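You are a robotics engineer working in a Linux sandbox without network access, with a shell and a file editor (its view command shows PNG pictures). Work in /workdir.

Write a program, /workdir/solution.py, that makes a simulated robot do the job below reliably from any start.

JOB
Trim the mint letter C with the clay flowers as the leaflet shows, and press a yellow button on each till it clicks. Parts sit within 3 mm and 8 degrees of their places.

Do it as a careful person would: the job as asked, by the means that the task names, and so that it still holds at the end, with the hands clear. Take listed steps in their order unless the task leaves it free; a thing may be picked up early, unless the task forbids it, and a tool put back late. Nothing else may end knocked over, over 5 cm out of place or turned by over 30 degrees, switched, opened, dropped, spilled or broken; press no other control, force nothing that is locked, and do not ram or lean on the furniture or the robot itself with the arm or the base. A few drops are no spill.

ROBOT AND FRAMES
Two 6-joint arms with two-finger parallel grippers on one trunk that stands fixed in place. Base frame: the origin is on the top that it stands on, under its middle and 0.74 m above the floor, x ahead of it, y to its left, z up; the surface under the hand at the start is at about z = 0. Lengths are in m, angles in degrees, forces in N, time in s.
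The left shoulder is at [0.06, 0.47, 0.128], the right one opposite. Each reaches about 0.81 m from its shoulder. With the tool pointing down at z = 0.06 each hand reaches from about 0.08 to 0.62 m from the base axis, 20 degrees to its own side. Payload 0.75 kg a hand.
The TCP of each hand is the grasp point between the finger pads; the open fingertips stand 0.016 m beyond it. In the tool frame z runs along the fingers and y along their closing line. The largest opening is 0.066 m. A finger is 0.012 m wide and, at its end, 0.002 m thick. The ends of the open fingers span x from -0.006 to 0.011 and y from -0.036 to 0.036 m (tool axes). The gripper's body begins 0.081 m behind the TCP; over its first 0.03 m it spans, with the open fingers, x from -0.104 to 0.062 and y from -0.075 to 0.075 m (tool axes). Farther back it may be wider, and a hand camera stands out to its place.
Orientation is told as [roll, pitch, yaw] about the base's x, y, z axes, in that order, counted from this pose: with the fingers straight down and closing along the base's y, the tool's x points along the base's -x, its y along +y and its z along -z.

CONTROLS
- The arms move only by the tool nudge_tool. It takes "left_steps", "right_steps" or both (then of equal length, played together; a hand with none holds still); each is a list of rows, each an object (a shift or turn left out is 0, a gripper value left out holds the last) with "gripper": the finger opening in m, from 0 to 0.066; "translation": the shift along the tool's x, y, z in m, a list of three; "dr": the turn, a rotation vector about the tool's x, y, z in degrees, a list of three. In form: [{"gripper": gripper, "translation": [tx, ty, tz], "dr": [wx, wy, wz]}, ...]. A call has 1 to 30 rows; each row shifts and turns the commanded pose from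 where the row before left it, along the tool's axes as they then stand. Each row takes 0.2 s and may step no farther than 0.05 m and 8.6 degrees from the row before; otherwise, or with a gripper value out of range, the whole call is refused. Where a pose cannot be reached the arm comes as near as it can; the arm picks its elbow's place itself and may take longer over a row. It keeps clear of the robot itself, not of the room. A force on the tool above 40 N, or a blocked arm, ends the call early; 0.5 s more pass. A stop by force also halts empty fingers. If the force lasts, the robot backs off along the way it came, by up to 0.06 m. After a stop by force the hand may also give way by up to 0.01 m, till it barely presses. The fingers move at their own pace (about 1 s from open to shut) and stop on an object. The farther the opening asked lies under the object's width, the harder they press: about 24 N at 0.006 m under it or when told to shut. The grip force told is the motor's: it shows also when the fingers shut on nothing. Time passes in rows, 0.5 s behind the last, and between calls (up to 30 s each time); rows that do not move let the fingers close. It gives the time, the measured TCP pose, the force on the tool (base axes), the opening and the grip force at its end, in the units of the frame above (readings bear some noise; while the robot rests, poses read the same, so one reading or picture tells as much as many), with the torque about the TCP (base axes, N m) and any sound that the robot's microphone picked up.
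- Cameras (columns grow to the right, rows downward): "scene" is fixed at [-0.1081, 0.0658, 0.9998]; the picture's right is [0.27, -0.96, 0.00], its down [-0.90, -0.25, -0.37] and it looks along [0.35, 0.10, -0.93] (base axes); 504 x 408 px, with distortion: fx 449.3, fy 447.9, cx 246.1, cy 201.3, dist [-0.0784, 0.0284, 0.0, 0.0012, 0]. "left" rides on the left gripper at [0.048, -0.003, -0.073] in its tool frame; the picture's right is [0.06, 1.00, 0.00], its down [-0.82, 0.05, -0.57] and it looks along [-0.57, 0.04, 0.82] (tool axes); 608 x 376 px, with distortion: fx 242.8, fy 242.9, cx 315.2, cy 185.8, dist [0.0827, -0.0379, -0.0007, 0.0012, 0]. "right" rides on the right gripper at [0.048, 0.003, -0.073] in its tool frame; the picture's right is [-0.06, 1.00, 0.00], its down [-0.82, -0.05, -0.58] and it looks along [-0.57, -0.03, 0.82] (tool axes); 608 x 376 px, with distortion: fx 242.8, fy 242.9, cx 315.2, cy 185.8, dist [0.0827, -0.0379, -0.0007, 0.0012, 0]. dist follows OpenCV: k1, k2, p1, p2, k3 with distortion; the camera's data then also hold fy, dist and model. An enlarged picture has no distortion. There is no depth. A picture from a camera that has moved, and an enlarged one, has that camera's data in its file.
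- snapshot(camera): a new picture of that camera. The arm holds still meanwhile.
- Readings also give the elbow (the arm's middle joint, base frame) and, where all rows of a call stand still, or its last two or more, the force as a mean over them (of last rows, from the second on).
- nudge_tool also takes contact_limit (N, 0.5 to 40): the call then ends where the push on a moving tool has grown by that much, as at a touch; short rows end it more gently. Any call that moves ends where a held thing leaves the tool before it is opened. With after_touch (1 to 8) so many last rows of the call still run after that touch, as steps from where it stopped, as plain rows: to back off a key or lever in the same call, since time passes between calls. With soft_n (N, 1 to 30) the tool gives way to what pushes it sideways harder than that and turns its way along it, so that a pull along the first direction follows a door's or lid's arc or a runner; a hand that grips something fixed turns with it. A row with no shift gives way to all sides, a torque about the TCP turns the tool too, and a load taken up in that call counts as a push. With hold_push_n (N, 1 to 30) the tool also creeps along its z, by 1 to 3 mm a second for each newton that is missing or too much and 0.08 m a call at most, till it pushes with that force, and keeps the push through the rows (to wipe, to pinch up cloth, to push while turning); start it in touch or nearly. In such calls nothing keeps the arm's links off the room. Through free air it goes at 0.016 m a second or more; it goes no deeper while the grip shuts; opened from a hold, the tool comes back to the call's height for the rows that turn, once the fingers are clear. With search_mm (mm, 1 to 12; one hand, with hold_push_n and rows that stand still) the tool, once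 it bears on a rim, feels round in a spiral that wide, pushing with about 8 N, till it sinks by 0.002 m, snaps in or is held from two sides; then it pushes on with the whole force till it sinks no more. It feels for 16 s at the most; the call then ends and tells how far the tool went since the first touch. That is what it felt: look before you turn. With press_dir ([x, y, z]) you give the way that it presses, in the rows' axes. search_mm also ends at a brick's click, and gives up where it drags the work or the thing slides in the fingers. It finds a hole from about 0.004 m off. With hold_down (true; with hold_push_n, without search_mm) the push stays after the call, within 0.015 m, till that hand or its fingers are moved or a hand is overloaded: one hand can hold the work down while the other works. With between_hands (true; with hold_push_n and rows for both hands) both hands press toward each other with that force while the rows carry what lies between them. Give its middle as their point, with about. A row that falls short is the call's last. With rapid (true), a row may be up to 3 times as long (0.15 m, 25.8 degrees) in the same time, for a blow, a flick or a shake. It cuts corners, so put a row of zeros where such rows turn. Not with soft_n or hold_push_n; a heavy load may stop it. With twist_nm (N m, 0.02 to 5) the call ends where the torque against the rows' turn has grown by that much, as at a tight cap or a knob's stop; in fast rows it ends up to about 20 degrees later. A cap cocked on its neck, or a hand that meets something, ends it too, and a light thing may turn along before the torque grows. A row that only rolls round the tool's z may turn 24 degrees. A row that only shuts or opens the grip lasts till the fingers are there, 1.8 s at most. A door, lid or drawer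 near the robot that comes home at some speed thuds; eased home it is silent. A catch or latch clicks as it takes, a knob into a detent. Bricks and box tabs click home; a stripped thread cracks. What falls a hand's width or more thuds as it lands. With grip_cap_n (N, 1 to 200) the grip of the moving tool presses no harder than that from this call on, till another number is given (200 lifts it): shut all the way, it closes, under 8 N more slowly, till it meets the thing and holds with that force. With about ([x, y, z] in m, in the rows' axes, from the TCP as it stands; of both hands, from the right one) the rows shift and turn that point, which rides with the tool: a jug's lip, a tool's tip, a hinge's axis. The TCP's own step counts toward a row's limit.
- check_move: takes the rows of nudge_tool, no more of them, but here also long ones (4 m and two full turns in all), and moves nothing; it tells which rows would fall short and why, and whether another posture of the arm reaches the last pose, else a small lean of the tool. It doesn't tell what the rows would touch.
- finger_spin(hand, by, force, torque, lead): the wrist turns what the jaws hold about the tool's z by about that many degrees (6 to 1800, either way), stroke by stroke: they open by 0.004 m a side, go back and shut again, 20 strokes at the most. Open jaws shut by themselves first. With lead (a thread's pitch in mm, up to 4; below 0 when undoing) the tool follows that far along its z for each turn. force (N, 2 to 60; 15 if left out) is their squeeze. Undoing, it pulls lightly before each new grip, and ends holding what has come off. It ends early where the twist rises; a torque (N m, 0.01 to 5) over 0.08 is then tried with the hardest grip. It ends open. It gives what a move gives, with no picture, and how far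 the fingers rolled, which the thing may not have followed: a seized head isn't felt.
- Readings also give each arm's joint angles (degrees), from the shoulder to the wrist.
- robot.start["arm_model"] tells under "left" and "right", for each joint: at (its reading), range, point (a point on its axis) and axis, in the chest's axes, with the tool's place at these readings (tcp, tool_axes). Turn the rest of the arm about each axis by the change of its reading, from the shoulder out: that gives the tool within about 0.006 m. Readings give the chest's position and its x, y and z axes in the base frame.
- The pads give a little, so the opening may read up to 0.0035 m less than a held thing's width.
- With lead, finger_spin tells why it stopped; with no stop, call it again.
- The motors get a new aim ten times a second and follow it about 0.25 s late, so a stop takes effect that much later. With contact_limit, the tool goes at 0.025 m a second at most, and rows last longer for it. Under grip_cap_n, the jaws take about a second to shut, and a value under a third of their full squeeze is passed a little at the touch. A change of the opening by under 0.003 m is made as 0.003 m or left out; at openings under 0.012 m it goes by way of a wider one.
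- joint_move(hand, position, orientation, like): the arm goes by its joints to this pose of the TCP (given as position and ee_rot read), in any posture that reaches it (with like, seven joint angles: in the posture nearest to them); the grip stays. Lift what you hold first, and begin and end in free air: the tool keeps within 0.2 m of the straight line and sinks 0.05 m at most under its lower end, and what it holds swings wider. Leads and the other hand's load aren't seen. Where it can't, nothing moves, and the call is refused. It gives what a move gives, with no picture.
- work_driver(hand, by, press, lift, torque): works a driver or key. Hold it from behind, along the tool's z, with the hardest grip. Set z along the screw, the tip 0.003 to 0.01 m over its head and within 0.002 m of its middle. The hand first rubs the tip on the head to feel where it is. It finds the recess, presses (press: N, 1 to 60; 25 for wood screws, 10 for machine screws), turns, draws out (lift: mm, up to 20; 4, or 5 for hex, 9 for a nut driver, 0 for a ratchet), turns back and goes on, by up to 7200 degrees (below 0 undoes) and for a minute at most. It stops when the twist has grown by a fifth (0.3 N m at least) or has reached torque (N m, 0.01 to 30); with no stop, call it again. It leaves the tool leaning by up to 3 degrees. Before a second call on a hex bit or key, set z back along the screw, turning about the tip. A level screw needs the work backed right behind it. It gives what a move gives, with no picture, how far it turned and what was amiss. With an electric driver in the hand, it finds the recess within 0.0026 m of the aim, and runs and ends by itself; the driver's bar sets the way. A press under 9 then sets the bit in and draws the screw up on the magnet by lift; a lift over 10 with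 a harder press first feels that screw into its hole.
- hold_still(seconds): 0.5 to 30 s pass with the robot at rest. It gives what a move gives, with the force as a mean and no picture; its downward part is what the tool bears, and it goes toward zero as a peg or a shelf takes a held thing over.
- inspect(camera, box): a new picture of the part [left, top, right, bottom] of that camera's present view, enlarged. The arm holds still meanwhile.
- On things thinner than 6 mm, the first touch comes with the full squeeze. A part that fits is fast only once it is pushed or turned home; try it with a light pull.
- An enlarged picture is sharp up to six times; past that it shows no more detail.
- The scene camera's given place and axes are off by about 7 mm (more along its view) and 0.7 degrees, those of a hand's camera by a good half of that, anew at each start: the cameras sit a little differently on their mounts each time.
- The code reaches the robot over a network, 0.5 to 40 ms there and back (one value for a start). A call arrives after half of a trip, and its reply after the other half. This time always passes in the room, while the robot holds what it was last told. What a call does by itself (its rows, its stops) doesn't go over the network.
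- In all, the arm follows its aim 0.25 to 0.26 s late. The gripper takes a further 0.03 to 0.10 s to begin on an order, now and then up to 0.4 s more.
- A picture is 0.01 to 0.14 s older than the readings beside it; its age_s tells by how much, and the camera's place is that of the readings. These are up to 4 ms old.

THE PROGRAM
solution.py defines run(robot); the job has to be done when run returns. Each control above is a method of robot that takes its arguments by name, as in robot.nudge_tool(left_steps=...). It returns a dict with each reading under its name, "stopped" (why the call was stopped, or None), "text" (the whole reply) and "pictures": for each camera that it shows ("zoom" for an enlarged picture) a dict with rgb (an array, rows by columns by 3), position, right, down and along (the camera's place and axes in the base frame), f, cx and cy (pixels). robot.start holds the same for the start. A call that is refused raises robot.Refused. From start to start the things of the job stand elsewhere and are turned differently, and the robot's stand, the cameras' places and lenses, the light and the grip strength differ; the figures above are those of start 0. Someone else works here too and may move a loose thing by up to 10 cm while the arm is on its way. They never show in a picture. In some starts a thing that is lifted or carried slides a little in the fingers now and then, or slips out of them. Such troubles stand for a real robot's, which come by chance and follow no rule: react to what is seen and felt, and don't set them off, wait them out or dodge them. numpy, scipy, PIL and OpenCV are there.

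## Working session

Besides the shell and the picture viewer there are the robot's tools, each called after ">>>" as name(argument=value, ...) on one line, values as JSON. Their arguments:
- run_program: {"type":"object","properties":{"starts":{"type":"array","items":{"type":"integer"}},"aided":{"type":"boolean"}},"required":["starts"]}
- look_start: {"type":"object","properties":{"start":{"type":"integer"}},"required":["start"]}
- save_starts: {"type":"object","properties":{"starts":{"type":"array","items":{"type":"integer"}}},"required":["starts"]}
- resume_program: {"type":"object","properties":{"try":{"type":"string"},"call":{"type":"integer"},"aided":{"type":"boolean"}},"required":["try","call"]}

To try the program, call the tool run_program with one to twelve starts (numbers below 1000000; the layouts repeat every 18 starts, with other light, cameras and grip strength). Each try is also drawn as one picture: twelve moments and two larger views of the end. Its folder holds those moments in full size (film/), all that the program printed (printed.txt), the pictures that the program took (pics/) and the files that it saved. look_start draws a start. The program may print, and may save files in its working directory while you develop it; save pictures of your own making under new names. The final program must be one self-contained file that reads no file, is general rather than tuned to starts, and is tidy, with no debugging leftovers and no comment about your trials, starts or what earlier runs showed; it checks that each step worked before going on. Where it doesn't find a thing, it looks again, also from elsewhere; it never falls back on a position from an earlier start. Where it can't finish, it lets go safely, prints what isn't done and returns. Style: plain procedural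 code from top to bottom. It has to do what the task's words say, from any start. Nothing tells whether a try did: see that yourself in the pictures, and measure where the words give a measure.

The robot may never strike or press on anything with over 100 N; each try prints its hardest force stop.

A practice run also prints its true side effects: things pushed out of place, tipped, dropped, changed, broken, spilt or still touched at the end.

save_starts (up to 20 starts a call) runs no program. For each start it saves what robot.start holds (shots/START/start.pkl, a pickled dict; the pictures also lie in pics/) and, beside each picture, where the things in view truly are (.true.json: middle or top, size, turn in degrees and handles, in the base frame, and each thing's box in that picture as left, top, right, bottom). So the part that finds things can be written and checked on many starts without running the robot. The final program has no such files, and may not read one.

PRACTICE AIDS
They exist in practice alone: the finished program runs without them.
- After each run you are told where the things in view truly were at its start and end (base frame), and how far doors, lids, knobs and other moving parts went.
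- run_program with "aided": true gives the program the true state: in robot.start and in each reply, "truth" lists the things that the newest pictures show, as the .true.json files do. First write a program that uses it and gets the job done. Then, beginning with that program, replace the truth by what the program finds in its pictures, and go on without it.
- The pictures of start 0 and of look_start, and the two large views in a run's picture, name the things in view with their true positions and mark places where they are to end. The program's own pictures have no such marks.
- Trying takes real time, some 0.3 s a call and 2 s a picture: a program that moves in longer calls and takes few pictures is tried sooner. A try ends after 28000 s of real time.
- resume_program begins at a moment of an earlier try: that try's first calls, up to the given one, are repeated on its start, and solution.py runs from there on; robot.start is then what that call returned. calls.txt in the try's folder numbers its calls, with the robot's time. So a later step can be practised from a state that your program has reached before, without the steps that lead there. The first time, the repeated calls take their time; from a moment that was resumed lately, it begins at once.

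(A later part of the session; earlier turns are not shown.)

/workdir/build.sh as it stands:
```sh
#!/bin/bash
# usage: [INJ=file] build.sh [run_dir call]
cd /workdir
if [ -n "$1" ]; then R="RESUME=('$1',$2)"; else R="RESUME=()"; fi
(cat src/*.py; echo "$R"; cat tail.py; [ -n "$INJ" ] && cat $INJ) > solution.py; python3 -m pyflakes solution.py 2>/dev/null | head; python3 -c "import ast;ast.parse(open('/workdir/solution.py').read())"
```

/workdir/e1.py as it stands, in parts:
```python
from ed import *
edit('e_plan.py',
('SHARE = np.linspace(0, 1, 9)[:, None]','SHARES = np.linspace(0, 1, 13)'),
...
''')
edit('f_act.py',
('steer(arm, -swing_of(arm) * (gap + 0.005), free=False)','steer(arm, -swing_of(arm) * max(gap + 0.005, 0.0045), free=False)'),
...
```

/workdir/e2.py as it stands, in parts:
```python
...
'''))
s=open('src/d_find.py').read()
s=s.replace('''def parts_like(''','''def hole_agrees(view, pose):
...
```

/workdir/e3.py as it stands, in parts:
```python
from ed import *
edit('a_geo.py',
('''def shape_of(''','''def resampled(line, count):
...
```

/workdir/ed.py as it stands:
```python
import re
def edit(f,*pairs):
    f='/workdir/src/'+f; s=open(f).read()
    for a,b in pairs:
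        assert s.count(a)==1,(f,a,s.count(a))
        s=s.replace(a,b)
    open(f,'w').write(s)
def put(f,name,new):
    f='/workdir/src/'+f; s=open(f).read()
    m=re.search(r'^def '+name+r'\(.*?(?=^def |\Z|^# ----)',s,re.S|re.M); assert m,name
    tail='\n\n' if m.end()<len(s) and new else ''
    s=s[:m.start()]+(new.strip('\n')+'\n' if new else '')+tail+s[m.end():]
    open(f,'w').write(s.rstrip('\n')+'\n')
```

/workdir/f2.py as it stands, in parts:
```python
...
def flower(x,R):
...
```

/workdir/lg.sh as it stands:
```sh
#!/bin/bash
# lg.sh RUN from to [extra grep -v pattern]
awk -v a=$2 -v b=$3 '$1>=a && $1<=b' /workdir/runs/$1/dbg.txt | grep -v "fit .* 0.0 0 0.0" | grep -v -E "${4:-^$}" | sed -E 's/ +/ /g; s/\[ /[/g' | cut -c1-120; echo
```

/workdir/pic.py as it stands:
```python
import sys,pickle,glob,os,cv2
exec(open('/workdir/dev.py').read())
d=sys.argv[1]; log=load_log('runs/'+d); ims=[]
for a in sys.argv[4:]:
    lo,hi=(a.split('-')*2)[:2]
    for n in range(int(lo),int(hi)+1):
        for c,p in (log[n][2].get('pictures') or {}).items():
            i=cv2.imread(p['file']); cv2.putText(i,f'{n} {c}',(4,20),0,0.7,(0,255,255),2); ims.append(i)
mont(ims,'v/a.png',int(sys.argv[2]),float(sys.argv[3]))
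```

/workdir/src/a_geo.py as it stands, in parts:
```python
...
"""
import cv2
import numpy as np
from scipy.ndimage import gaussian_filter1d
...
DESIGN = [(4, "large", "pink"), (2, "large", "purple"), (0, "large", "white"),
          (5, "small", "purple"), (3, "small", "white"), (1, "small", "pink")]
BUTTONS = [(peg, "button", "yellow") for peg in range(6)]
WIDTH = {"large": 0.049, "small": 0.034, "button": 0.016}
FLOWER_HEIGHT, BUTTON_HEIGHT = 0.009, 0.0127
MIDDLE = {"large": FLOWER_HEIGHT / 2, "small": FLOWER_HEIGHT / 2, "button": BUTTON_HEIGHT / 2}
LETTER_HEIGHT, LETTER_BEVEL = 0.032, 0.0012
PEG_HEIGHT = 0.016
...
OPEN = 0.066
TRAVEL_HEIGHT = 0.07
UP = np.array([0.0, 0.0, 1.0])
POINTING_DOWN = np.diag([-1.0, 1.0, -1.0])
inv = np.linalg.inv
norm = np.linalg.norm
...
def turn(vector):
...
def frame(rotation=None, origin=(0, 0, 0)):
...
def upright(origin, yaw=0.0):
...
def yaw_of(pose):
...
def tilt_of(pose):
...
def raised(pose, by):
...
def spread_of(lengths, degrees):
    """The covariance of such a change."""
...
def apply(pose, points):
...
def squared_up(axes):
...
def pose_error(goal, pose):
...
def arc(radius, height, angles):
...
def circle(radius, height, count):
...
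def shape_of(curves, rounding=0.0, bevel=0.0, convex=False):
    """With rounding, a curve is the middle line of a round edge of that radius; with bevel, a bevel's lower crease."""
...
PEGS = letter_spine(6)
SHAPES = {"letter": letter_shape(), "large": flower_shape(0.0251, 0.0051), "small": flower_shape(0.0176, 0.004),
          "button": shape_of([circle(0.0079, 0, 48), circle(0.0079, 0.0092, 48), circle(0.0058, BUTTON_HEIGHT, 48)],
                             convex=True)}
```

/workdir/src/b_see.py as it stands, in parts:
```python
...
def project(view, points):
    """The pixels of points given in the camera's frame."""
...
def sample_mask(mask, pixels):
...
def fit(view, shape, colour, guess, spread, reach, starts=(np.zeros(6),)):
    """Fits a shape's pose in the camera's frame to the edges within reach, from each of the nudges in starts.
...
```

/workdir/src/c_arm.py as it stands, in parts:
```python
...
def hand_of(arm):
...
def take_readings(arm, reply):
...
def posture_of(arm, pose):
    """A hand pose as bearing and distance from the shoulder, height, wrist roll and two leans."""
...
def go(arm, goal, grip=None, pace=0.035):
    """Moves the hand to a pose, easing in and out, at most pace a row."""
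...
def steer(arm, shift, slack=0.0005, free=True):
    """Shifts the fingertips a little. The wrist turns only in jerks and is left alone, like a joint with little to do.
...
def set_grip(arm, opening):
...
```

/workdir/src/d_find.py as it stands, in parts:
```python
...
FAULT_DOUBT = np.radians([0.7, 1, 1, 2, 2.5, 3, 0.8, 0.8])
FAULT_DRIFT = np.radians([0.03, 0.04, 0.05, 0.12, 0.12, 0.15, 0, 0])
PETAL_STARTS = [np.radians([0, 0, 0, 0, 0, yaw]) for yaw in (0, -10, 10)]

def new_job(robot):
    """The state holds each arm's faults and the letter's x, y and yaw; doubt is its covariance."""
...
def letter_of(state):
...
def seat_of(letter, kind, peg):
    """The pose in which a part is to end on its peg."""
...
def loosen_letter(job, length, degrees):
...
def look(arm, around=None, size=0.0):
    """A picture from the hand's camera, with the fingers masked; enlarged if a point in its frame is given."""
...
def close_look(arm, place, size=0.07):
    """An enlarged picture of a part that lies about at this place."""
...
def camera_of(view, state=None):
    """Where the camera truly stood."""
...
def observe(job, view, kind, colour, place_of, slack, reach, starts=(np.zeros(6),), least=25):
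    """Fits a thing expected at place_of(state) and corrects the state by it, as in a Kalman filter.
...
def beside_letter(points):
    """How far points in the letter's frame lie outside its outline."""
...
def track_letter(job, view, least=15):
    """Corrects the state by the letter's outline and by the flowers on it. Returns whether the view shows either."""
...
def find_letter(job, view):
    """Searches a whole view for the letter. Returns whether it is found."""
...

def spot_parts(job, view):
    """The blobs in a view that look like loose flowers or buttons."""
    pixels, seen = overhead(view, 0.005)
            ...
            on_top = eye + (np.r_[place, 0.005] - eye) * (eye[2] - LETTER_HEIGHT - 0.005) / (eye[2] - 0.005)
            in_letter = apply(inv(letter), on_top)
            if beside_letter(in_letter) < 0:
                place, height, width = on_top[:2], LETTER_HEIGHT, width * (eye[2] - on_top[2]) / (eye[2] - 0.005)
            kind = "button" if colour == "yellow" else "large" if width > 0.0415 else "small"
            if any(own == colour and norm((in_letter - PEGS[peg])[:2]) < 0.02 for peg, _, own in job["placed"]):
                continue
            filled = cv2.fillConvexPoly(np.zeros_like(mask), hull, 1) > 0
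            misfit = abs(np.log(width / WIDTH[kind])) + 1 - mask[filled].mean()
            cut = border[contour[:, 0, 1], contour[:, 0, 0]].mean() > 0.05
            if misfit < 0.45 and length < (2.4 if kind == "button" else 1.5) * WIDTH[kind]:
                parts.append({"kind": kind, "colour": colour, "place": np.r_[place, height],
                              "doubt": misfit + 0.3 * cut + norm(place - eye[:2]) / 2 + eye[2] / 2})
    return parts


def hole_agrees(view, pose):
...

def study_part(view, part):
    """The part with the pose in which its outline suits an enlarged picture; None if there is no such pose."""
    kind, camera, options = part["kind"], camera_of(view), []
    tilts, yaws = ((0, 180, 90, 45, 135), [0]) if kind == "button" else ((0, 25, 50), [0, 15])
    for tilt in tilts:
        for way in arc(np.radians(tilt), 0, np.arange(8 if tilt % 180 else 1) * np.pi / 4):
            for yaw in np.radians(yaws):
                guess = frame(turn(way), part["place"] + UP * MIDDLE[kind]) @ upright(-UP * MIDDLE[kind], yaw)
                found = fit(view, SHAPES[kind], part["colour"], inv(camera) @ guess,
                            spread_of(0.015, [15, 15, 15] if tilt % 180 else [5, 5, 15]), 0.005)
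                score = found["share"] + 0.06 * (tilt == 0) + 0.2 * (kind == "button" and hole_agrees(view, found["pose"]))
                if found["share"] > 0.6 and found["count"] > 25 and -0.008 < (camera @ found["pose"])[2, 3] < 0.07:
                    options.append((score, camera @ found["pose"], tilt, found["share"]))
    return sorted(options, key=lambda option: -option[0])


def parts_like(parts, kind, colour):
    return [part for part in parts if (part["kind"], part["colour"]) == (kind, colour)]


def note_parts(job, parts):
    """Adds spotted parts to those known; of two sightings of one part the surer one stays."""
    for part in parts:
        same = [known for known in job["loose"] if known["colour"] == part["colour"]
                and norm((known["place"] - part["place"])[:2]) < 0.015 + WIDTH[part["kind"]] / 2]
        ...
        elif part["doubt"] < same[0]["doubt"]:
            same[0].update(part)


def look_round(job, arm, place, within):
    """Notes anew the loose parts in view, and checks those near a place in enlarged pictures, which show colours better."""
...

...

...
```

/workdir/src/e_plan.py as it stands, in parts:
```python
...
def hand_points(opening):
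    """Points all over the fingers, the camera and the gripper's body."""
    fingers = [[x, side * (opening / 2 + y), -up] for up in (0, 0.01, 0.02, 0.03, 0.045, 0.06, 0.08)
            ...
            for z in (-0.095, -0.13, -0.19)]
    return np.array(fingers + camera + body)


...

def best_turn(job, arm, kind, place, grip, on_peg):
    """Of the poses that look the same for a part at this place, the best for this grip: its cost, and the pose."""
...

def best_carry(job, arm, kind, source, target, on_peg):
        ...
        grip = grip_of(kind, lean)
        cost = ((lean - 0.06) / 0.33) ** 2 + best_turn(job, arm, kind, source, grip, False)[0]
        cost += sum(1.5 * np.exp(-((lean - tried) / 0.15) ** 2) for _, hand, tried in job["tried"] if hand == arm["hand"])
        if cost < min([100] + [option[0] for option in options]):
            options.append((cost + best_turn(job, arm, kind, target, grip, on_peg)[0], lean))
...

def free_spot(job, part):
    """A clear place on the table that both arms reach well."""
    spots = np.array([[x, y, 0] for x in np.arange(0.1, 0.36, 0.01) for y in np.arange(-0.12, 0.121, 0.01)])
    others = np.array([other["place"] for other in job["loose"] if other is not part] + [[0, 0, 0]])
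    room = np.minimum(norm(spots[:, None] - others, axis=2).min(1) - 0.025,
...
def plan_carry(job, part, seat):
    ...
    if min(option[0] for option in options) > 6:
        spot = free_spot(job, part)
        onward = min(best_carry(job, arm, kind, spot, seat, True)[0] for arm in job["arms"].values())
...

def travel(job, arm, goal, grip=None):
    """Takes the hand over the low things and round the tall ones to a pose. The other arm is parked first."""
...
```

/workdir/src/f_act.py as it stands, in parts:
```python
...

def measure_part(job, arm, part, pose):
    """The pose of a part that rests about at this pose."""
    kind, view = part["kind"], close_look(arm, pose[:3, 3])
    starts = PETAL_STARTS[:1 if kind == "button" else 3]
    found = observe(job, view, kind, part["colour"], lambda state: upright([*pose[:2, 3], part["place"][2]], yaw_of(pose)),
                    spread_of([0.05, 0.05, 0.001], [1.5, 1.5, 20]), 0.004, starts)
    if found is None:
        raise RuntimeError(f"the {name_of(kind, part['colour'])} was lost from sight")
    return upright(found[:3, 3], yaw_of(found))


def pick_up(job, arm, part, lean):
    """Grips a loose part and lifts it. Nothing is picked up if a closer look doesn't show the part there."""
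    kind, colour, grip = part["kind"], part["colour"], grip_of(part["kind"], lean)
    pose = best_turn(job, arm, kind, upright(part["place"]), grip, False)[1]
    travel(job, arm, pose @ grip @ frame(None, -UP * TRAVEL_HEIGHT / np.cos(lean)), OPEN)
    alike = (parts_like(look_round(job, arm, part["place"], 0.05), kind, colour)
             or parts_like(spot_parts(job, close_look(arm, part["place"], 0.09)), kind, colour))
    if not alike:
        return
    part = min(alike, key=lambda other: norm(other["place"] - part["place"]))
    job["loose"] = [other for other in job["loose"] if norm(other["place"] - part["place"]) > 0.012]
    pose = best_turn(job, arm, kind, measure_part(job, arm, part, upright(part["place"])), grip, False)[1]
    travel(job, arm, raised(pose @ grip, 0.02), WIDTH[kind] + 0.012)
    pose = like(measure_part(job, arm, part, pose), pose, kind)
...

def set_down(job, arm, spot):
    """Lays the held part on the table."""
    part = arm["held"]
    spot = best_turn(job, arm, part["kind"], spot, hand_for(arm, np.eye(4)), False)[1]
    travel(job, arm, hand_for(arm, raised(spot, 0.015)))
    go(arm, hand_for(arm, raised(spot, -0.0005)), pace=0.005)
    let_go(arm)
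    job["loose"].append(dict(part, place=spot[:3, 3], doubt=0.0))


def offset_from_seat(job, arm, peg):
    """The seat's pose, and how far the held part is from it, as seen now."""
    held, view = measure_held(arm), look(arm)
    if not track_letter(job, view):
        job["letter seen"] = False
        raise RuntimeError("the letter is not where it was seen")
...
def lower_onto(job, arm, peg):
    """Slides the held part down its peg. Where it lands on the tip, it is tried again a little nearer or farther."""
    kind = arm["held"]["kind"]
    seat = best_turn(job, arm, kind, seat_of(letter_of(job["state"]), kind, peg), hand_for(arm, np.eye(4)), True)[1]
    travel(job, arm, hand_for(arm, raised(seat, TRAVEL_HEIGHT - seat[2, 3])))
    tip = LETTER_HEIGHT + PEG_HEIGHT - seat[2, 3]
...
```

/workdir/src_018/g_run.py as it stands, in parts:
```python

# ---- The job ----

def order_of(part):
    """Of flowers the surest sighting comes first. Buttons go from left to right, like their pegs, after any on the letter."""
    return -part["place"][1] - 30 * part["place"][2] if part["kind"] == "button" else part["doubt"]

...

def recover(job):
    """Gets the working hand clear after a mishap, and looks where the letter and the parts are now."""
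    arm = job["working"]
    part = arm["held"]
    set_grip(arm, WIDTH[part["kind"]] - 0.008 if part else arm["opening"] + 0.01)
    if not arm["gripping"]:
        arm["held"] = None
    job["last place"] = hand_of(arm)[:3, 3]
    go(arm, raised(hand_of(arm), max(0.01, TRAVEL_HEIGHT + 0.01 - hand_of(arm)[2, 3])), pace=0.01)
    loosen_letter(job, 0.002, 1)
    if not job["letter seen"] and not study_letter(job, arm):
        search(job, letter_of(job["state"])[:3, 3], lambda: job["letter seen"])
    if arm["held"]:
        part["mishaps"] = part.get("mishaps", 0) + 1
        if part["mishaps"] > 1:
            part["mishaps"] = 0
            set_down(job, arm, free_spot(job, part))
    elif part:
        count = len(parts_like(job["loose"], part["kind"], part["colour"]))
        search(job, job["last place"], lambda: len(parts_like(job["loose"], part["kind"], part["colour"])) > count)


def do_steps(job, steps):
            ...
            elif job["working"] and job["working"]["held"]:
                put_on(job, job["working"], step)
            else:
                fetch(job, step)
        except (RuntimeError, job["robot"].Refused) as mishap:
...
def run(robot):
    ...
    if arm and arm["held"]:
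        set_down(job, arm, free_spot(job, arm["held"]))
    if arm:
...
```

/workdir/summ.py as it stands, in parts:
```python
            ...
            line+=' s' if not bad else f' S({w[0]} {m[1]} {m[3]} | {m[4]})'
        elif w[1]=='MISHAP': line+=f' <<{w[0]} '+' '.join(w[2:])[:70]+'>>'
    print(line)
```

```bash
cd /workdir; cat > e5.py <<'E'
from ed import *
edit('a_geo.py',
('0.009, 0.0127','0.009, 0.0132'),
('''          "button": shape_of([circle(0.0079, 0, 48), circle(0.0079, 0.0092, 48), circle(0.0058, BUTTON_HEIGHT, 48)],
                             convex=True)}''','''          "button": shape_of([circle(radius, height, 48) for radius, height in BUTTON_PROFILE], convex=True)}'''),
('''LETTER_HEIGHT, LETTER_BEVEL''','''BUTTON_PROFILE = [(0.008, 0), (0.008, 0.0092), (0.00655, 0.0118), (0.0035, BUTTON_HEIGHT)]
LETTER_HEIGHT, LETTER_BEVEL'''))
E
python3 e5.py; sed -i 's/if s\[.kind.\]==.button.: h,w/XX/' w3.py; timeout 500 python3 w3.py | grep " b \|yellow"
```

```text
0:253 b t0 z7 0.4s | 1.06 1.00 t1 z6.1 | 0.80 1.00 t179 z2.1 | 0.48 0.68 t148 z-8.2
0:256 b t0 z7 0.5s | 1.06 1.00 t2 z6.0 | 0.89 0.89 t42 z12.0 | 0.80 1.00 t178 z2.8
0:259 b t0 z7 0.4s | 1.06 1.00 t0 z6.0 | 0.80 1.00 t180 z2.0
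0:263 b t0 z7 0.5s | 1.06 1.00 t1 z6.7 | 0.89 0.89 t27 z9.7 | 0.80 1.00 t179 z2.7
0:266 b t180 z7 0.4s | 1.20 1.00 t180 z8.1 | 0.86 1.00 t0 z12.1 | 0.70 0.70 t47 z-1.4
0:269 b t180 z7 0.5s | 1.20 1.00 t179 z6.6 | 1.00 0.80 t148 z19.6 | 0.95 0.95 t77 z5.8
0:272 b t180 z7 0.6s | 1.20 1.00 t177 z9.8 | 0.91 0.71 t147 z-4.7 | 0.86 1.00 t3 z13.8
0:275 b t180 z7 0.4s | 1.16 0.96 t180 z6.7 | 1.00 0.80 t127 z8.5 | 0.89 0.89 t30 z14.4
0:279 b t180 z7 0.4s | 1.16 0.96 t179 z6.0 | 0.88 0.88 t77 z5.6 | 0.81 0.95 t2 z10.3
0:284 b t180 z7 0.4s | 1.20 1.00 t178 z9.6 | 0.91 0.71 t144 z-7.9 | 0.86 0.66 t146 z-7.5
2:273 b t90 z8 0.6s | 1.00 1.00 t103 z8.4 | 0.62 0.82 t158 z-9.9 | 0.50 0.70 t128 z-9.1
2:276 b t90 z8 0.6s | 1.00 1.00 t109 z8.2 | 0.88 0.88 t29 z0.2 | 0.73 0.73 t8 z1.7
2:279 b t90 z8 0.6s | 1.00 1.00 t98 z7.0 | 0.70 0.70 t66 z6.9
2:282 yellow none
2:286 b t180 z7 0.6s | 1.20 1.00 t180 z8.4 | 1.00 0.80 t154 z15.0 | 0.84 0.98 t0 z12.5
2:289 b t180 z7 0.6s | 1.20 1.00 t179 z8.1 | 0.93 0.93 t60 z13.9 | 0.86 1.00 t5 z12.3
2:292 b t180 z7 0.6s | 1.20 1.00 t180 z9.3 | 0.86 1.00 t0 z13.3 | 0.84 0.64 t138 z-7.8
2:295 b t180 z7 0.6s | 1.16 0.96 t179 z8.1 | 0.99 0.79 t151 z13.4 | 0.84 0.84 t29 z16.9
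2:300 b t90 z8 0.6s | 1.00 1.00 t91 z7.2 | 0.69 0.62 t22 z1.2 | 0.62 0.62 t12 z-1.1
2:303 b t90 z8 0.6s | 1.20 1.00 t91 z8.8 | 1.00 1.00 t52 z9.9 | 0.71 0.71 t57 z10.2
2:306 b t90 z8 0.6s | 0.70 0.70 t73 z5.1 | 0.66 0.86 t153 z-13.8
2:309 b t90 z8 0.6s | 1.00 1.00 t89 z8.8
17:226 b t180 z7 0.6s | 1.20 1.00 t180 z6.9 | 0.91 0.71 t157 z12.0 | 0.86 1.00 t0 z10.7
17:229 b t180 z7 0.6s | 1.20 1.00 t180 z6.3 | 0.95 0.95 t81 z6.1 | 0.86 1.00 t3 z10.4
17:233 b t180 z7 0.6s | 1.20 1.00 t180 z7.5 | 0.88 0.68 t150 z-9.8 | 0.86 0.66 t149 z-10.0
17:236 b t180 z7 0.4s | 1.20 1.00 t180 z6.8 | 1.09 0.89 t151 z12.4 | 0.91 0.91 t30 z15.7
17:240 b t180 z7 0.4s | 1.04 0.84 t175 z6.4 | 0.75 0.75 t44 z15.0 | 0.68 0.82 t3 z10.8
17:244 b t180 z7 0.4s | 1.20 1.00 t179 z8.2 | 0.86 1.00 t1 z12.2 | 0.84 0.64 t144 z-8.7
17:247 b t90 z8 0.7s | 1.00 1.00 t89 z8.0 | 1.00 1.00 t115 z7.3 | 0.82 0.82 t55 z-1.5
17:250 b t90 z8 0.6s | 1.00 1.00 t89 z8.4 | 0.85 0.79 t26 z10.4 | 0.82 0.82 t39 z2.8
17:253 b t90 z8 0.6s | 1.00 1.00 t89 z7.4
17:257 b t90 z8 0.8s | 0.98 0.98 t91 z9.8
17:261 b t0 z38 0.6s | 1.06 1.00 t1 z38.2 | 0.84 0.84 t20 z43.1 | 0.80 1.00 t179 z34.2
17:264 b t0 z38 0.6s | 1.06 1.00 t2 z37.2 | 0.96 0.96 t63 z35.9 | 0.80 1.00 t178 z34.1
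17:267 b t0 z38 0.6s | 1.06 1.00 t1 z38.5 | 0.80 1.00 t179 z34.5 | 0.77 0.77 t49 z16.7
17:270 b t0 z38 0.6s | 1.06 1.00 t0 z38.0 | 0.80 1.00 t180 z34.0 | 0.66 0.66 t36 z35.4
17:273 b t0 z16 0.6s | 1.06 1.00 t0 z16.9 | 0.95 0.95 t19 z21.4 | 0.80 1.00 t180 z12.9
17:276 b t0 z16 0.6s | 1.06 1.00 t3 z15.8 | 0.91 0.91 t64 z14.4 | 0.80 1.00 t177 z13.3
17:279 b t0 z16 0.6s | 1.06 1.00 t0 z16.3 | 0.80 1.00 t180 z12.3 | 0.66 0.66 t57 z-3.9
17:283 b t0 z16 0.6s | 1.06 1.00 t1 z17.3 | 0.91 0.91 t22 z22.3 | 0.80 1.00 t179 z13.2
```

```bash
cd /workdir; ./lg.sh 019_start2 206 232; ./lg.sh 019_start17 82 92;  python3 pic.py 019_start2 3 0.7 208-230 >/dev/null
```

```text
206 DROP small white edge [367. -17. 71.] [([184, -303, 5], 0), ([364, -119, 5], 180), ([111, 48, 5], 0), ([425, -9, 5],
207 short right 15 [-0.36 0.39 -0.14 0.35 0.48 -0.26] [-1. -0. -1.] 
209 round [('large', 'white', [177.0, -307.0, 0.0])]
210 fit large 0.97 93 0.7
211 short right 4 [-0.14 0.05 0.04 0.02 0.08 -0.26] [3. 1. 1.] 
212 short right 4 [0.1 0.22 -0.16 -0.1 0.75 0.14] [-3. -0. 1.] 
213 fit large 0.97 93 0.4
214 short right 4 [-0.04 0.39 0.02 -0.2 -0.11 0.19] [-3. -2. 0.] 
215 fit large 0.94 90 0.3
215 pick [177.82 -305.79 -0.26] [-0.32 -1.07 -6.66] [-0.39 0.21 -0.08]
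215 steer [-0.32 -1.07 -6.66] [-0.18 2.49 -0.55]
216 short right 3 [0.07 0.37 -0.44 0.1 -0.19 0.19] [-4. -6. 3.] 
217 fit large 0.93 88 0.4
217 pick [177.49 -305.95 -0.15] [2.09 2.31 0.39] [0.97 -1.44 -0.1 ]
217 steer [2.09 2.31 0.39] [0.15 0.39 -0.54]
218 short right 2 [0.08 0.25 -0.36 0.16 -0.21 -0.09] [-1. -2. 2.] 
219 fit large 0.93 87 0.3
219 pick [177.67 -305.92 -0.09] [2. 2.23 0.32] [1.12 -1.49 -0.2 ]
219 steer [2. 2.23 0.32] [0.14 0.39 -0.53]
220 short right 2 [0.09 -0.03 -0.06 0.27 -0.52 -0.14] [-6. -5. 3.] 
221 fit large 0.92 87 0.3
221 pick [177.96 -305.77 -0.18] [1.7 2.1 0.04] [1.46 -1.79 -0.51]
221 steer [1.7 2.1 0.04] [0.17 0.45 -0.5 ]
222 short right 2 [0.08 -0.05 0.07 0.4 -0.7 0.02] [-5. -8. 6.] 
223 fit large 0.93 89 0.3
223 pick [178.12 -305.59 -0.18] [1.27 2.14 -0.25] [1.88 -2.14 -1.1 ]
223 steer [1.27 2.14 -0.25] [0.26 0.52 -0.49]
224 short right 2 [-0.01 0.13 0.06 0.68 -0.72 -0.35] [-4. -9. 5.] 
225 fit large 0.91 87 0.2
225 pick [178.27 -305.68 -0.12] [0.97 2.27 -0.65] [2.5 -2.35 -1.63]
225 steer [0.97 2.27 -0.65] [0.34 0.66 -0.52]
226 short right 2 [0.07 0.38 -0.11 0.5 -0.52 -0.61] [-3. -6. 7.] 
227 fit large 0.92 88 0.2
227 pick [178.51 -305.65 -0.07] [0.98 2.31 -0.96] [3.03 -2.53 -1.78]
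227 steer [0.98 2.31 -0.96] [0.34 0.78 -0.56]
228 short right 2 [-0.01 0.26 0.04 0.55 -0.58 -0.61] [-2. -6. 12.] 
229 fit large 0.93 89 0.2
229 pick [178.8 -305.43 -0.22] [0.66 1.97 -1.3 ] [3.66 -2.76 -2.08]
229 steer [0.66 1.97 -1.3 ] [0.32 0.83 -0.51]
230 short right 2 [0.2 0.31 0.1 0.4 -0.73 0.1 ] [-8. -10. 20.] 
230 MISHAP the fingers could not be brought round the large white flower
232 short right 4 [0.06 -0.14 0. 0.28 -0.3 0.18] [-0. 0. 0.] 

82 DROP button yellow edge [436. -101. 71.] [([164, 164, 7], 180), ([441, -27, 7], 180), ([92, -33, 7], 0), ([218, -231,
83 short right 12 [0.25 0.43 -0.06 0.03 0.19 0.5 ] [-1. -5. -3.] 
86 round [('button', 'yellow', [175.0, -214.0, 0.0]), ('button', 'yellow', [209.0, -238.0, 0.0])]
87 fit button 1.0 52 2.9
88 short right 4 [0.08 -0.2 0.44 -0.27 -0.35 0.09] [-0. 2. -2.] 
89 short right 4 [0.08 -0.1 0.22 -0.31 -0.04 0.47] [0. 1. -1.] 
90 MISHAP the yellow button was lost from sight
92 short right 4 [0.07 0.01 -0.09 0.03 0.26 0.08] [0. 6. -0.] 
```

View /workdir/v/a.png

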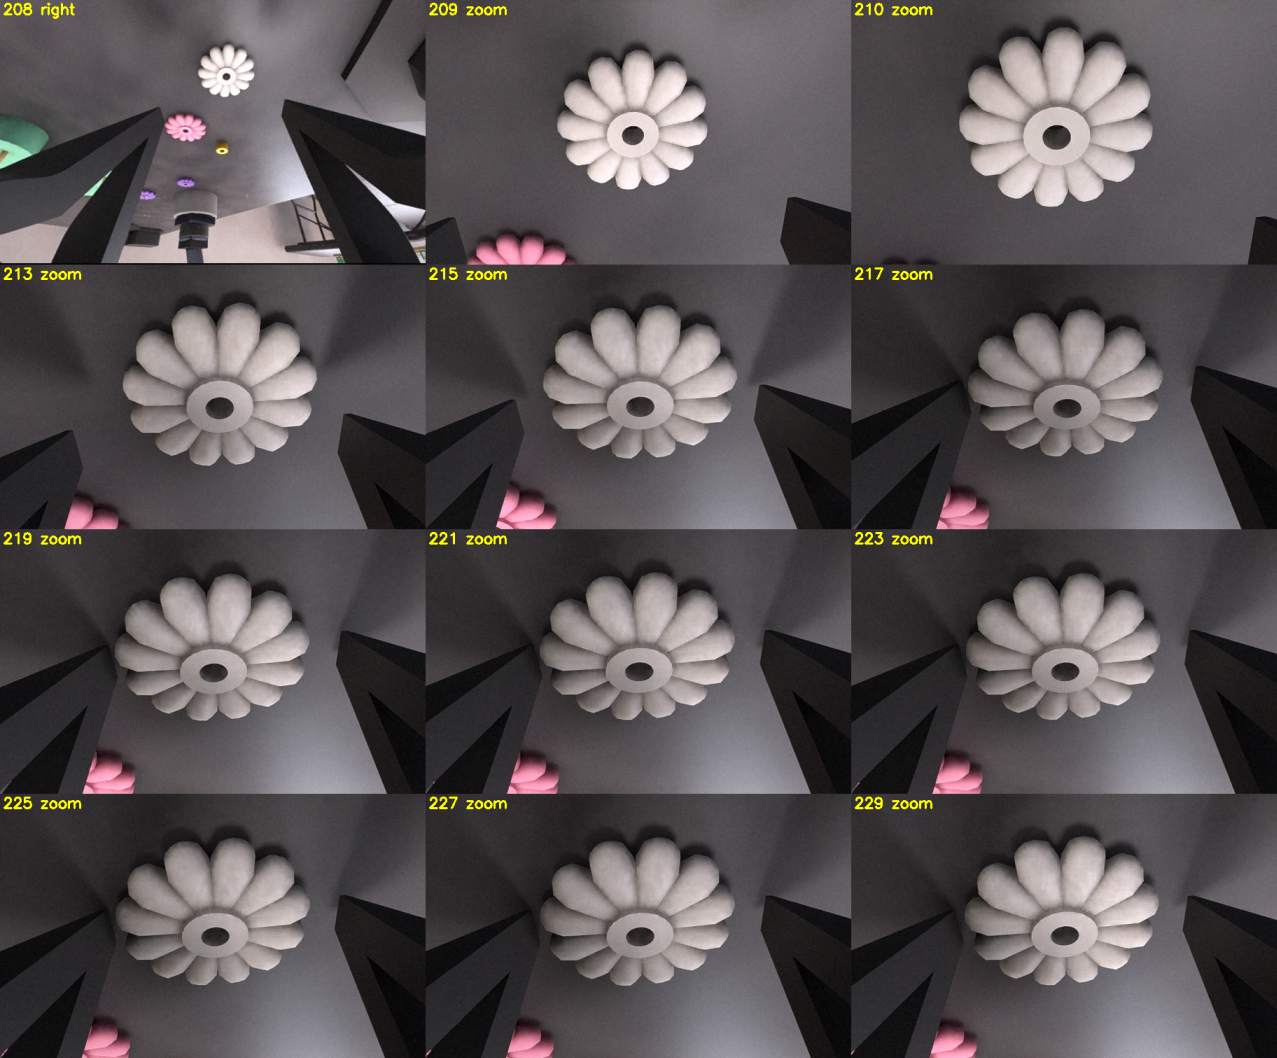

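```bash
cd /workdir; cat > e6.py <<'E'
from ed import *
edit('d_find.py',
('''PETAL_STARTS =''','''# Ways in which a part may lie: its tilt, how many headings to try, the doubt of both in degrees, and how likely it is.
BUTTON_LIES = [(0, 1, [3, 3], 0.08), (180, 1, [3, 3], 0.05), (90, 12, [20, 2], 0.05), (40, 8, [15, 15], 0), (130, 8, [15, 15], 0)]
FLOWER_LIES = [(0, 1, [3, 3], 0.08), (20, 8, [12, 12], 0), (45, 8, [15, 15], 0)]
PETAL_STARTS ='''),
('''    """The blobs in a view that look like loose flowers or buttons."""''','''    """The blobs in a view that may be loose flowers or buttons. Those of an odd shape are of no kind."""'''),
('''            if any(own == colour and norm((in_letter - PEGS[peg])[:2]) < 0.02 for peg, _, own in job["placed"]):
                continue
''',''),
('''            if misfit < 0.45 and length < (2.4 if kind == "button" else 1.5) * WIDTH[kind]:
                parts.append({"kind": kind, "colour": colour, "place": np.r_[place, height],
                              "doubt": misfit + 0.3 * cut + norm(place - eye[:2]) / 2 + eye[2] / 2})
    return parts
''','''            regular = misfit < 0.45 and length < (2.4 if kind == "button" else 1.5) * WIDTH[kind]
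            if regular or (width > 0.3 * WIDTH[kind] and 0.75 < length / WIDTH[kind] < 2.4):
                parts.append({"kind": kind if regular else None, "colour": colour, "place": np.r_[place, height],
                              "doubt": misfit + 0.3 * cut + norm(place - eye[:2]) / 2 + eye[2] / 2})
    return [part for part in parts if is_loose(job, part)]
'''),
('''            in_letter = apply(inv(letter), on_top)
            if beside_letter(in_letter) < 0:''','''            if beside_letter(apply(inv(letter), on_top)) < 0:'''),
('''def spot_parts(''','''def is_loose(job, part):
    """Whether something seen lies within reach and is not one of the parts already put on."""
    place, letter = part["place"], letter_of(job["state"])
    return (place[0] > -0.07 and min(norm((place - arm["shoulder"])[:2]) for arm in job["arms"].values()) < 0.68
            and not any(colour == part["colour"] and norm((apply(letter, PEGS[peg]) - place)[:2]) < 0.015
                        for peg, _, colour in job["placed"]))


def spot_parts('''),
('''    for part in parts:
        same =''','''    for part in (part for part in parts if part["kind"]):
        same ='''),
('''            same[0].update(part)
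''','''            same[0].clear()
            same[0].update(part)
'''))
put('d_find.py','study_part','''
def study_part(view, part):
    """The part with the pose in which its outline best suits an enlarged picture; None if it suits in none."""
    kind, camera, options = part["kind"], camera_of(view), []
    for tilt, count, doubt, likely in BUTTON_LIES if kind == "button" else FLOWER_LIES:
        for heading in np.arange(count) * 2 * np.pi / count:
            guess = (upright(part["place"] + UP * MIDDLE[kind], heading) @ frame(turn([0, np.radians(tilt), 0]))
                     @ upright(-UP * MIDDLE[kind]))
            found = fit(view, SHAPES[kind], part["colour"], inv(camera) @ guess, spread_of(0.015, [*doubt, 15]), 0.005,
                        PETAL_STARTS[:1 if kind == "button" else 3])
            pose = camera @ found["pose"]
            if found["share"] > 0.65 and found["count"] > 25 and -0.012 < pose[2, 3] < 0.07:
                hole = hole_agrees(view, found["pose"]) if kind == "button" else 0
                options.append((found["share"] + likely + 0.2 * hole, tilt, pose))
    dbg('study', kind, [(round(o[0], 2), o[1], round(np.degrees(tilt_of(o[2]))), round(o[2][2, 3] * 1e3)) for o in sorted(options, key=lambda o: -o[0])[:3]])
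    if not options:
        return None
    _, tilt, pose = max(options, key=lambda option: option[0])
    ground = LETTER_HEIGHT * (pose[2, 3] > LETTER_HEIGHT / 2)
    if tilt == 0 and tilt_of(pose) < 0.12 and abs(pose[2, 3] - ground) < 0.005:
        return dict(part, place=np.r_[pose[:2, 3], ground], lie=upright([*pose[:2, 3], ground], yaw_of(pose)), askew=False)
    return dict(part, place=apply(pose, UP * MIDDLE[kind]) - UP * MIDDLE[kind], lie=pose, askew=True)
''')
put('d_find.py','look_round','''
def look_closely(job, arm, place, kind, colour):
    """The parts that an enlarged picture shows at a place. One of this kind and colour counts if its outline fits."""
    view, parts = close_look(arm, place, 0.09), []
    for blob in spot_parts(job, view):
        if norm((blob["place"] - place)[:2]) < 0.025:
            part = study_part(view, dict(blob, kind=kind)) if blob["colour"] == colour else None
            if part or not parts_like([blob], kind, colour):
                parts.append(part or blob)
    return [part for part in parts if is_loose(job, part)]


def look_round(job, arm, place, within, kind, colour):
    """Notes anew the loose parts in view. Returns those of this kind and colour that a closer look round a place proves."""
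    view = look(arm)
    track_letter(job, view)
    camera = camera_of(view)

    def plainly_seen(part):
        rim = project(view, apply(inv(camera), part["place"] + circle(0.03, 0.005, 12)))
        return norm((part["place"] - camera[:3, 3])[:2]) < camera[2, 3] and sample_mask(view["clear"], rim[None]).all()

    job["loose"] = [part for part in job["loose"] if not plainly_seen(part)]
    checked = []
    for blob in spot_parts(job, view):
        distance = norm((blob["place"] - place)[:2])
        if (blob["kind"] and distance < within) or (blob["colour"] == colour != "yellow" and distance < 2.5 * within):
            checked += look_closely(job, arm, blob["place"], kind, colour)
        elif kind == "button" or not parts_like([blob], kind, colour):
            note_parts(job, [blob])
    note_parts(job, checked)
    dbg('round', [(p['kind'], p['colour'], np.round(p['place'] * 1e3).tolist(), p.get('askew')) for p in checked])
    return parts_like(checked, kind, colour)
''')
edit('e_plan.py',
('''    """Points all over the fingers, the camera and the gripper's body."""''','''    """Points all over the fingers, the camera, its line of sight and the gripper's body."""'''),
('''    return np.array(fingers + camera + body)''','''    sight = [[0.5 * up, 0, -up] for up in (0.015, 0.03, 0.045)]
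    return np.array(fingers + camera + sight + body)'''))
put('e_plan.py','best_turn','''
def hand_cost(job, arm, kind, place, hand, on_peg):
    """How ill a hand pose suits a part at this place. At a peg the camera should have the letter before it."""
    cost = strain(arm, hand)
    if cost > 100:
        return cost + 1000
    points = apply(hand, hand_points(WIDTH[kind] + 0.012))
    cost += np.exp(min(5, (0.022 - tall_gap(job, points)) / 0.006))
    if on_peg:
        inward = job["state"][16:18] - place[:2]
        return cost + 1.5 * (1 - hand[:2, 0] @ inward / norm(inward) / norm(hand[:2, 0]))
    return cost + np.exp(min(5, (0.01 - low_gap(job, points, place)) / 0.004))


def best_turn(job, arm, kind, place, grip, on_peg):
    """Of the poses that look the same for a part at this place, the best for this grip: its cost, and the pose."""
    count = 24 if kind == "button" else 12
    poses = [place @ upright([0, 0, 0], 2 * np.pi * k / count) for k in range(count)]
    return min(((hand_cost(job, arm, kind, place[:3, 3], pose @ grip, on_peg), pose) for pose in poses),
               key=lambda option: option[0])


def lean_cost(job, arm, lean):
    """Leans like those that have failed in this step cost more."""
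    return sum(1.5 * np.exp(-((lean - tried) / 0.15) ** 2) for hand, tried in job["tried"] if hand == arm["hand"])
''')
edit('e_plan.py',
('''        cost = ((lean - 0.06) / 0.33) ** 2 + best_turn(job, arm, kind, source, grip, False)[0]
        cost += sum(1.5 * np.exp(-((lean - tried) / 0.15) ** 2) for _, hand, tried in job["tried"] if hand == arm["hand"])
''','''        cost = ((lean - 0.06) / 0.33) ** 2 + lean_cost(job, arm, lean) + best_turn(job, arm, kind, source, grip, False)[0]
'''),
('''def travel(''','''def plan_righting(job, part):
    """The arm, lean and grip that take a part which lies askew across a level diameter, from as near its top as can be."""
    kind, lie, options = part["kind"], part["lie"], []
    count = 36 if kind == "button" else 12
    for k in range(count):
        closing = lie[:3, :3] @ arc(1, 0, [2 * np.pi * k / count + np.pi / 12])[0]
        if abs(closing[2]) < 0.25:
            ahead = np.cross(closing, UP)
            level = frame(squared_up([ahead, closing, np.cross(ahead, closing)]), apply(lie, UP * MIDDLE[kind]))
            for lean in LEANS:
                hand = level @ upright(-UP * MIDDLE[kind], -np.pi / 12) @ grip_of(kind, lean)
                slant = np.arccos(-hand[:3, 2] @ lie[:3, 2])
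                cost = (closing[2] / 0.15) ** 2 + 2 * lean ** 2 + 20 * max(0, slant - LEANS.max())
                options += [(cost + lean_cost(job, arm, lean) + hand_cost(job, arm, kind, part["place"], hand, False),
                             arm, lean, inv(lie) @ hand) for arm in job["arms"].values()]
    cost, *plan = min(options, key=lambda option: option[0])
    if cost > 140:
        raise RuntimeError(f"the fallen {part['colour']} part is out of the fingers' reach")
    return plan


def travel('''))
put('e_plan.py','search','''
def lookouts(job, place):
    """Halts a hand at one viewpoint after another, first round a place and then all over the table."""
    arm = job["working"] or nearest_arm(job, place)
    bearing, distance = posture_of(arm, frame(POINTING_DOWN, place))[:2]
    points = [(arm, bearing, np.clip(distance, 0.22, 0.48), 0.16)]
    if not arm["held"]:
        points += [(each, -bearing * np.sign(each["shoulder"][1]), distance, 0.22)
                   for bearing, distance in LOOKOUTS for each in job["arms"].values()]
    for arm, *point in points:
        for _ in sweep(job, arm, *point):
            yield arm


def search_letter(job, arm):
    return study_letter(job, arm) or any(find_letter(job, look(each)) for each in lookouts(job, letter_of(job["state"])[:3, 3]))


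def search_part(job, kind, colour, views=None):
    """Looks for one more part of a kind than is known, from where one was last. Returns whether it is found."""
    known = len(parts_like(job["loose"], kind, colour))
    for arm in islice(lookouts(job, job["last place"]), views):
        look_round(job, arm, hand_of(arm)[:3, 3], 0.2, kind, colour)
        if len(parts_like(job["loose"], kind, colour)) > known:
            return True
    return False
''')
edit('a_geo.py',('import cv2\n','from itertools import islice\n\nimport cv2\n'))
put('f_act.py','measure_part','''
def measure_part(job, arm, part, pose):
    """The pose of a part that rests about at this pose."""
    kind, view = part["kind"], close_look(arm, pose[:3, 3])
    if part["askew"]:
        found = observe(job, view, kind, part["colour"], lambda state: pose, spread_of(0.01, 4), 0.005)
    else:
        flat = upright([*pose[:2, 3], part["place"][2]], yaw_of(pose))
        found = observe(job, view, kind, part["colour"], lambda state: flat, spread_of([0.05, 0.05, 0.001], [1.5, 1.5, 20]),
                        0.004, PETAL_STARTS[:1 if kind == "button" else 3])
    if found is None:
        raise RuntimeError(f"the {name_of(kind, part['colour'])} was lost from sight")
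    return like(found if part["askew"] else upright(found[:3, 3], yaw_of(found)), pose, kind)


def hover_over(job, arm, part, lean):
    """Brings the hand over where a part was seen. Returns the part as it is seen from there, if it is still there."""
    kind, colour, place, grip = part["kind"], part["colour"], part["place"], grip_of(part["kind"], lean)
    pose = best_turn(job, arm, kind, upright(place), grip, False)[1]
    travel(job, arm, pose @ grip @ frame(None, -UP * TRAVEL_HEIGHT / np.cos(lean)), OPEN)
    seen = look_round(job, arm, place, 0.05, kind, colour) or parts_like(look_closely(job, arm, place, kind, colour), kind, colour)
    return min((other for other in seen if norm((other["place"] - place)[:2]) < 0.03), default=None,
               key=lambda other: norm(other["place"] - place))
''')
put('f_act.py','pick_up','''
def pick_up(job, arm, part, grip):
    """Grips a loose part and lifts it. Later tries aim a little higher, in case a fingertip drags on the table."""
    kind, colour, pose = part["kind"], part["colour"], part["lie"]
    if not part["askew"]:
        pose = best_turn(job, arm, kind, measure_part(job, arm, part, pose), grip, False)[1]
    travel(job, arm, raised(pose @ grip, 0.02), WIDTH[kind] + 0.012)
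    pose = measure_part(job, arm, part, pose)
    go(arm, raised(pose @ grip, 0.005), pace=0.01)
    for attempt in range(9):
        pose = measure_part(job, arm, part, pose)
        error = pose_error(raised(pose @ grip, 0.0005 * np.clip(attempt - 1, 0, 3)), hand_of(arm))
        dbg('pick', pose[:3, 3] * 1e3, error[:3] * 1e3, np.degrees(error[3:]))
        if norm(error[:3] / [0.0013, 0.0013, 0.0008]) < 1 + 0.15 * attempt:
            break
        steer(arm, error[:3], free=attempt < 2)
    else:
        raise RuntimeError(f"the fingers could not be brought round the {name_of(kind, colour)}")
    set_grip(arm, WIDTH[kind] - 0.008)
    dbg('grip', arm['opening'], arm['gripping'])
    if not arm["gripping"]:
        raise RuntimeError(f"the fingers missed the {name_of(kind, colour)}")
    arm["held"] = {"kind": kind, "colour": colour, "pose": inv(hand_of(arm) @ arm["mount"]) @ pose, "mishaps": 0}
    arm["clicked"] = False
    measure_held(arm, JUST_GRIPPED)
    go(arm, raised(hand_of(arm), 0.02), pace=0.01)
''')
put('f_act.py','set_down','''
def set_down(job, arm, spot):
    """Lays the held part on the table, as nearly upright as the hand can hold it there."""
    kind, colour, grip = arm["held"]["kind"], arm["held"]["colour"], hand_for(arm, np.eye(4))
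    lean = np.arctan2(grip[2, 0], -grip[2, 2])
    tilt = np.clip(lean, LEANS.min(), LEANS.max()) - lean
    height = MIDDLE[kind] * abs(np.cos(tilt)) + WIDTH[kind] / 2 * abs(np.sin(tilt))
    grip = frame(turn(tilt * grip[:3, 1]), UP * height) @ raised(grip, -MIDDLE[kind])
    spot = best_turn(job, arm, kind, spot, grip, False)[1]
    dbg('down', spot[:2, 3] * 1e3, np.degrees(lean), np.degrees(tilt))
    travel(job, arm, raised(spot @ grip, 0.015))
    go(arm, raised(spot @ grip, -0.0005), pace=0.005)
    let_go(arm)
    job["loose"].append({"kind": kind, "colour": colour, "place": spot[:3, 3], "doubt": 0.0})
''')
put('g_run.py','fetch','''
def forget(job, part):
    job["loose"] = [other for other in job["loose"] if not parts_like([other], part["kind"], part["colour"])
                    or (part["kind"] == "button" and norm((other["place"] - part["place"])[:2]) > 0.012)]
    job["last place"] = part["place"]


def fetch(job, step):
    """Picks up a part for a step. One that lies askew, or that no arm can take all the way, is laid on a free spot."""
    peg, kind, colour = step
    if not parts_like(job["loose"], kind, colour) and not search_part(job, kind, colour):
        raise RuntimeError(f"no {name_of(kind, colour)} was found")
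    part = min(parts_like(job["loose"], kind, colour), key=order_of)
    forget(job, part)
    arm, lean, spot = plan_carry(job, part, seat_of(letter_of(job["state"]), kind, peg))
    dbg('PLAN', step, np.round(part['place'] * 1e3), arm['hand'], np.degrees(lean), None if spot is None else spot[:2, 3])
    job["tried"].append((arm["hand"], lean))
    part, grip = hover_over(job, arm, part, lean), grip_of(kind, lean)
    if part is None:
        return
    forget(job, part)
    if part["askew"]:
        job["tried"].pop()
        arm, lean, grip = plan_righting(job, part)
        dbg('RIGHT', round(np.degrees(tilt_of(part['lie']))), np.round(part['place'] * 1e3), arm['hand'], round(np.degrees(lean)))
        job["tried"].append((arm["hand"], lean))
        spot = free_spot(job)
    pick_up(job, arm, part, grip)
    if spot is not None:
        set_down(job, arm, spot)
        job["tried"].pop()
''')
edit('e_plan.py',
('def free_spot(job, part):','def free_spot(job):'),
('[other["place"] for other in job["loose"] if other is not part]','[part["place"] for part in job["loose"]]'),
('spot = free_spot(job, part)','spot = free_spot(job)'))
put('g_run.py','recover','''
def recover(job):
    """Gets the working hand clear after a mishap, and looks for the letter or a dropped part if need be."""
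    arm = job["working"]
    part = arm["held"]
    set_grip(arm, WIDTH[part["kind"]] - 0.008 if part else arm["opening"] + 0.01)
    if not arm["gripping"]:
        arm["held"] = None
    job["last place"] = hand_of(arm)[:3, 3]
    go(arm, raised(hand_of(arm), max(0.01, TRAVEL_HEIGHT + 0.01 - hand_of(arm)[2, 3])), pace=0.01)
    job["doubt"][:16, :16] += np.diag(np.tile(0.15 * FAULT_DOUBT, 2) ** 2)
    loosen_letter(job, 0.002, 1)
    if not job["letter seen"]:
        search_letter(job, arm)
    if arm["held"]:
        part["mishaps"] += 1
        if part["mishaps"] > 1:
            set_down(job, arm, free_spot(job))
    elif part:
        search_part(job, part["kind"], part["colour"], views=6)
''')
edit('g_run.py',
('''                put_on(job, job["working"], step)
''','''                put_on(job, job["working"], step)
                job["tried"] = []
'''),
('free_spot(job, arm["held"])','free_spot(job)'))
E
python3 e6.py; ./build.sh; sed -n '/^def do_steps/,$p' src/g_run.py
```

```text
def do_steps(job, steps):
    """Works through steps in their order. Returns whether all are done, and the flowers still sit right at the end."""
    mishaps, upset = 0, False
    for _ in range(10 * len(steps)):
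        try:
            step = next((step for step in steps if step not in job["placed"]), None)
            if upset:
                upset = False
                recover(job)
            elif step is None:
                job["placed"] -= {step for step in steps if step in DESIGN and not check_step(job, step)}
                if job["placed"] >= set(steps):
                    return True
            elif job["working"] and job["working"]["held"]:
                put_on(job, job["working"], step)
                job["tried"] = []
            else:
                fetch(job, step)
        except (RuntimeError, job["robot"].Refused) as mishap:
            print("Mishap:", mishap)
            dbg("MISHAP", mishap)
            mishaps, upset = mishaps + 1, job["working"] is not None
            if mishaps > 10:
                break
    return False


def run(robot):
    job = new_job(robot)
    try:
        survey(job)
        job["last place"] = letter_of(job["state"])[:3, 3]
        if do_steps(job, DESIGN):
            letter = letter_of(job["state"])
            do_steps(job, sorted(BUTTONS, key=lambda step: -apply(letter, PEGS[step[0]])[1]))
    except (RuntimeError, robot.Refused) as mishap:
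        print("Stopped:", mishap)
    arm = job["working"]
    if arm and arm["held"]:
        set_down(job, arm, free_spot(job))
    if arm:
        park(job, arm)
    for peg, kind, colour in DESIGN + BUTTONS:
        if (peg, kind, colour) not in job["placed"]:
            print(f"Not done: the {name_of(kind, colour)} on peg {peg + 1} from the letter's upper end.")
```

```bash
cd /workdir; cat > e7.py <<'E'
from ed import *
edit('f_act.py',
('''    kind = arm["held"]["kind"]
    seat = best_turn(job, arm, kind, seat_of(letter_of(job["state"]), kind, peg), hand_for(arm, np.eye(4)), True)[1]
''','''    kind, grip = arm["held"]["kind"], hand_for(arm, np.eye(4))
    cost, seat = best_turn(job, arm, kind, seat_of(letter_of(job["state"]), kind, peg), grip, True)
    if cost > 100 or tilt_of(grip @ frame(POINTING_DOWN)) > LEANS.max() + 0.15:
        raise RuntimeError("the peg can't be reached with this grip")
'''))
put('g_run.py','do_steps','''
def do_steps(job):
    """Works through the steps in their order. The bare flowers are checked before the buttons, and after a mishap."""
    letter = letter_of(job["state"])
    steps = DESIGN + sorted(BUTTONS, key=lambda step: -apply(letter, PEGS[step[0]])[1])
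    job["last place"] = letter[:3, 3]
    mishaps, upset, checked = 0, False, False
    for _ in range(10 * len(steps)):
        step = next((step for step in steps if step not in job["placed"]), None)
        if step is None or mishaps > MOST_MISHAPS:
            return
        try:
            if upset:
                recover(job)
                upset = checked = False
            elif job["working"] and job["working"]["held"]:
                put_on(job, job["working"], step)
                job["tried"] = []
            elif step in BUTTONS and not checked:
                job["placed"] -= {flower for flower in DESIGN
                                  if BUTTONS[flower[0]] not in job["placed"] and not check_step(job, flower)}
                checked = job["placed"] >= set(DESIGN)
            else:
                fetch(job, step)
        except (RuntimeError, job["robot"].Refused) as mishap:
            print("Mishap:", mishap)
            dbg("MISHAP", mishap)
            mishaps, upset = mishaps + 1, job["working"] is not None


def withdraw(job):
    """Lays down what is still held and takes the hand clear."""
    arm = job["working"]
    if arm and arm["held"]:
        set_down(job, arm, free_spot(job))
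    if arm:
        park(job, arm)
''')
put('g_run.py','run','''
def run(robot):
    job = new_job(robot)
    for stages in ((survey, do_steps), (withdraw,), (withdraw,)):
        try:
            for stage in stages:
                stage(job)
        except (RuntimeError, robot.Refused) as mishap:
            print("Stopped:", mishap)
    for peg, kind, colour in DESIGN + BUTTONS:
        if (peg, kind, colour) not in job["placed"]:
            print(f"Not done: the {name_of(kind, colour)} on peg {peg + 1} from the letter's upper end.")
''')
edit('g_run.py',('''# ---- The job ----
''','''# ---- The job ----

MOST_MISHAPS = 25

'''))
E
python3 e7.py; cat > inj_slip.py <<'E'

# dev harness: opens the fingers in mid-carry now and then, to practise the recovery
_send=send; _RNG=None; _DROPPED={}
def send(arm,aims,grip=None):
    global _RNG
    if _RNG is None: _RNG=np.random.default_rng(int(abs(ROBOT.start['left_joint angles'][0]*1000+ROBOT.start['right_position'][0]*1e5)))
    h=arm['held']
    if h and not h.get('gone') and len(aims)>7 and min(a[2,3] for a in aims)>0.06 and _RNG.random()<(0.4 if h['kind']=='button' else 0.3):
        k=int(len(aims)*_RNG.uniform(0.35,0.85)); _send(arm,aims[:max(k-3,1)])
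        arm['held']=None; _send(arm,aims[max(k-3,1):k],WIDTH[h['kind']]+0.012); arm['held']=h; h['gone']=True
        r=ROBOT.hold_still(seconds=1.5); take_readings(arm,r)
        dbg('INJECT',h['kind'],np.round(hand_of(arm)[:3,3]*1e3),[(np.round(np.array(t['centre'])*1e3).astype(int).tolist(),t['tilt']) for t in ROBOT.snapshot(camera='scene').get('truth') or [] if t['tilt']>5 and 'flower' in t['name']])
        raise RuntimeError('injected drop')
    _send(arm,aims,grip)
E
INJ=inj_slip.py ./build.sh; python3 - <<'E'
s=open('/workdir/summ.py').read()
s=s.replace("        elif w[1]=='MISHAP'","""        elif w[1]=='RIGHT': line+=' RIGHT('+' '.join(w[2:]).replace('.','')+')'
        elif w[1]=='down': line+=' down'
        elif w[1]=='INJECT': line+=' INJ'+l[l.index('] [')+1:].strip().replace(' ','')
        elif w[1]=='MISHAP' and w[2]=='injected': pass
        elif w[1]=='MISHAP'""")
open('/workdir/summ.py','w').write(s)
E
```

```text
(no output)
```

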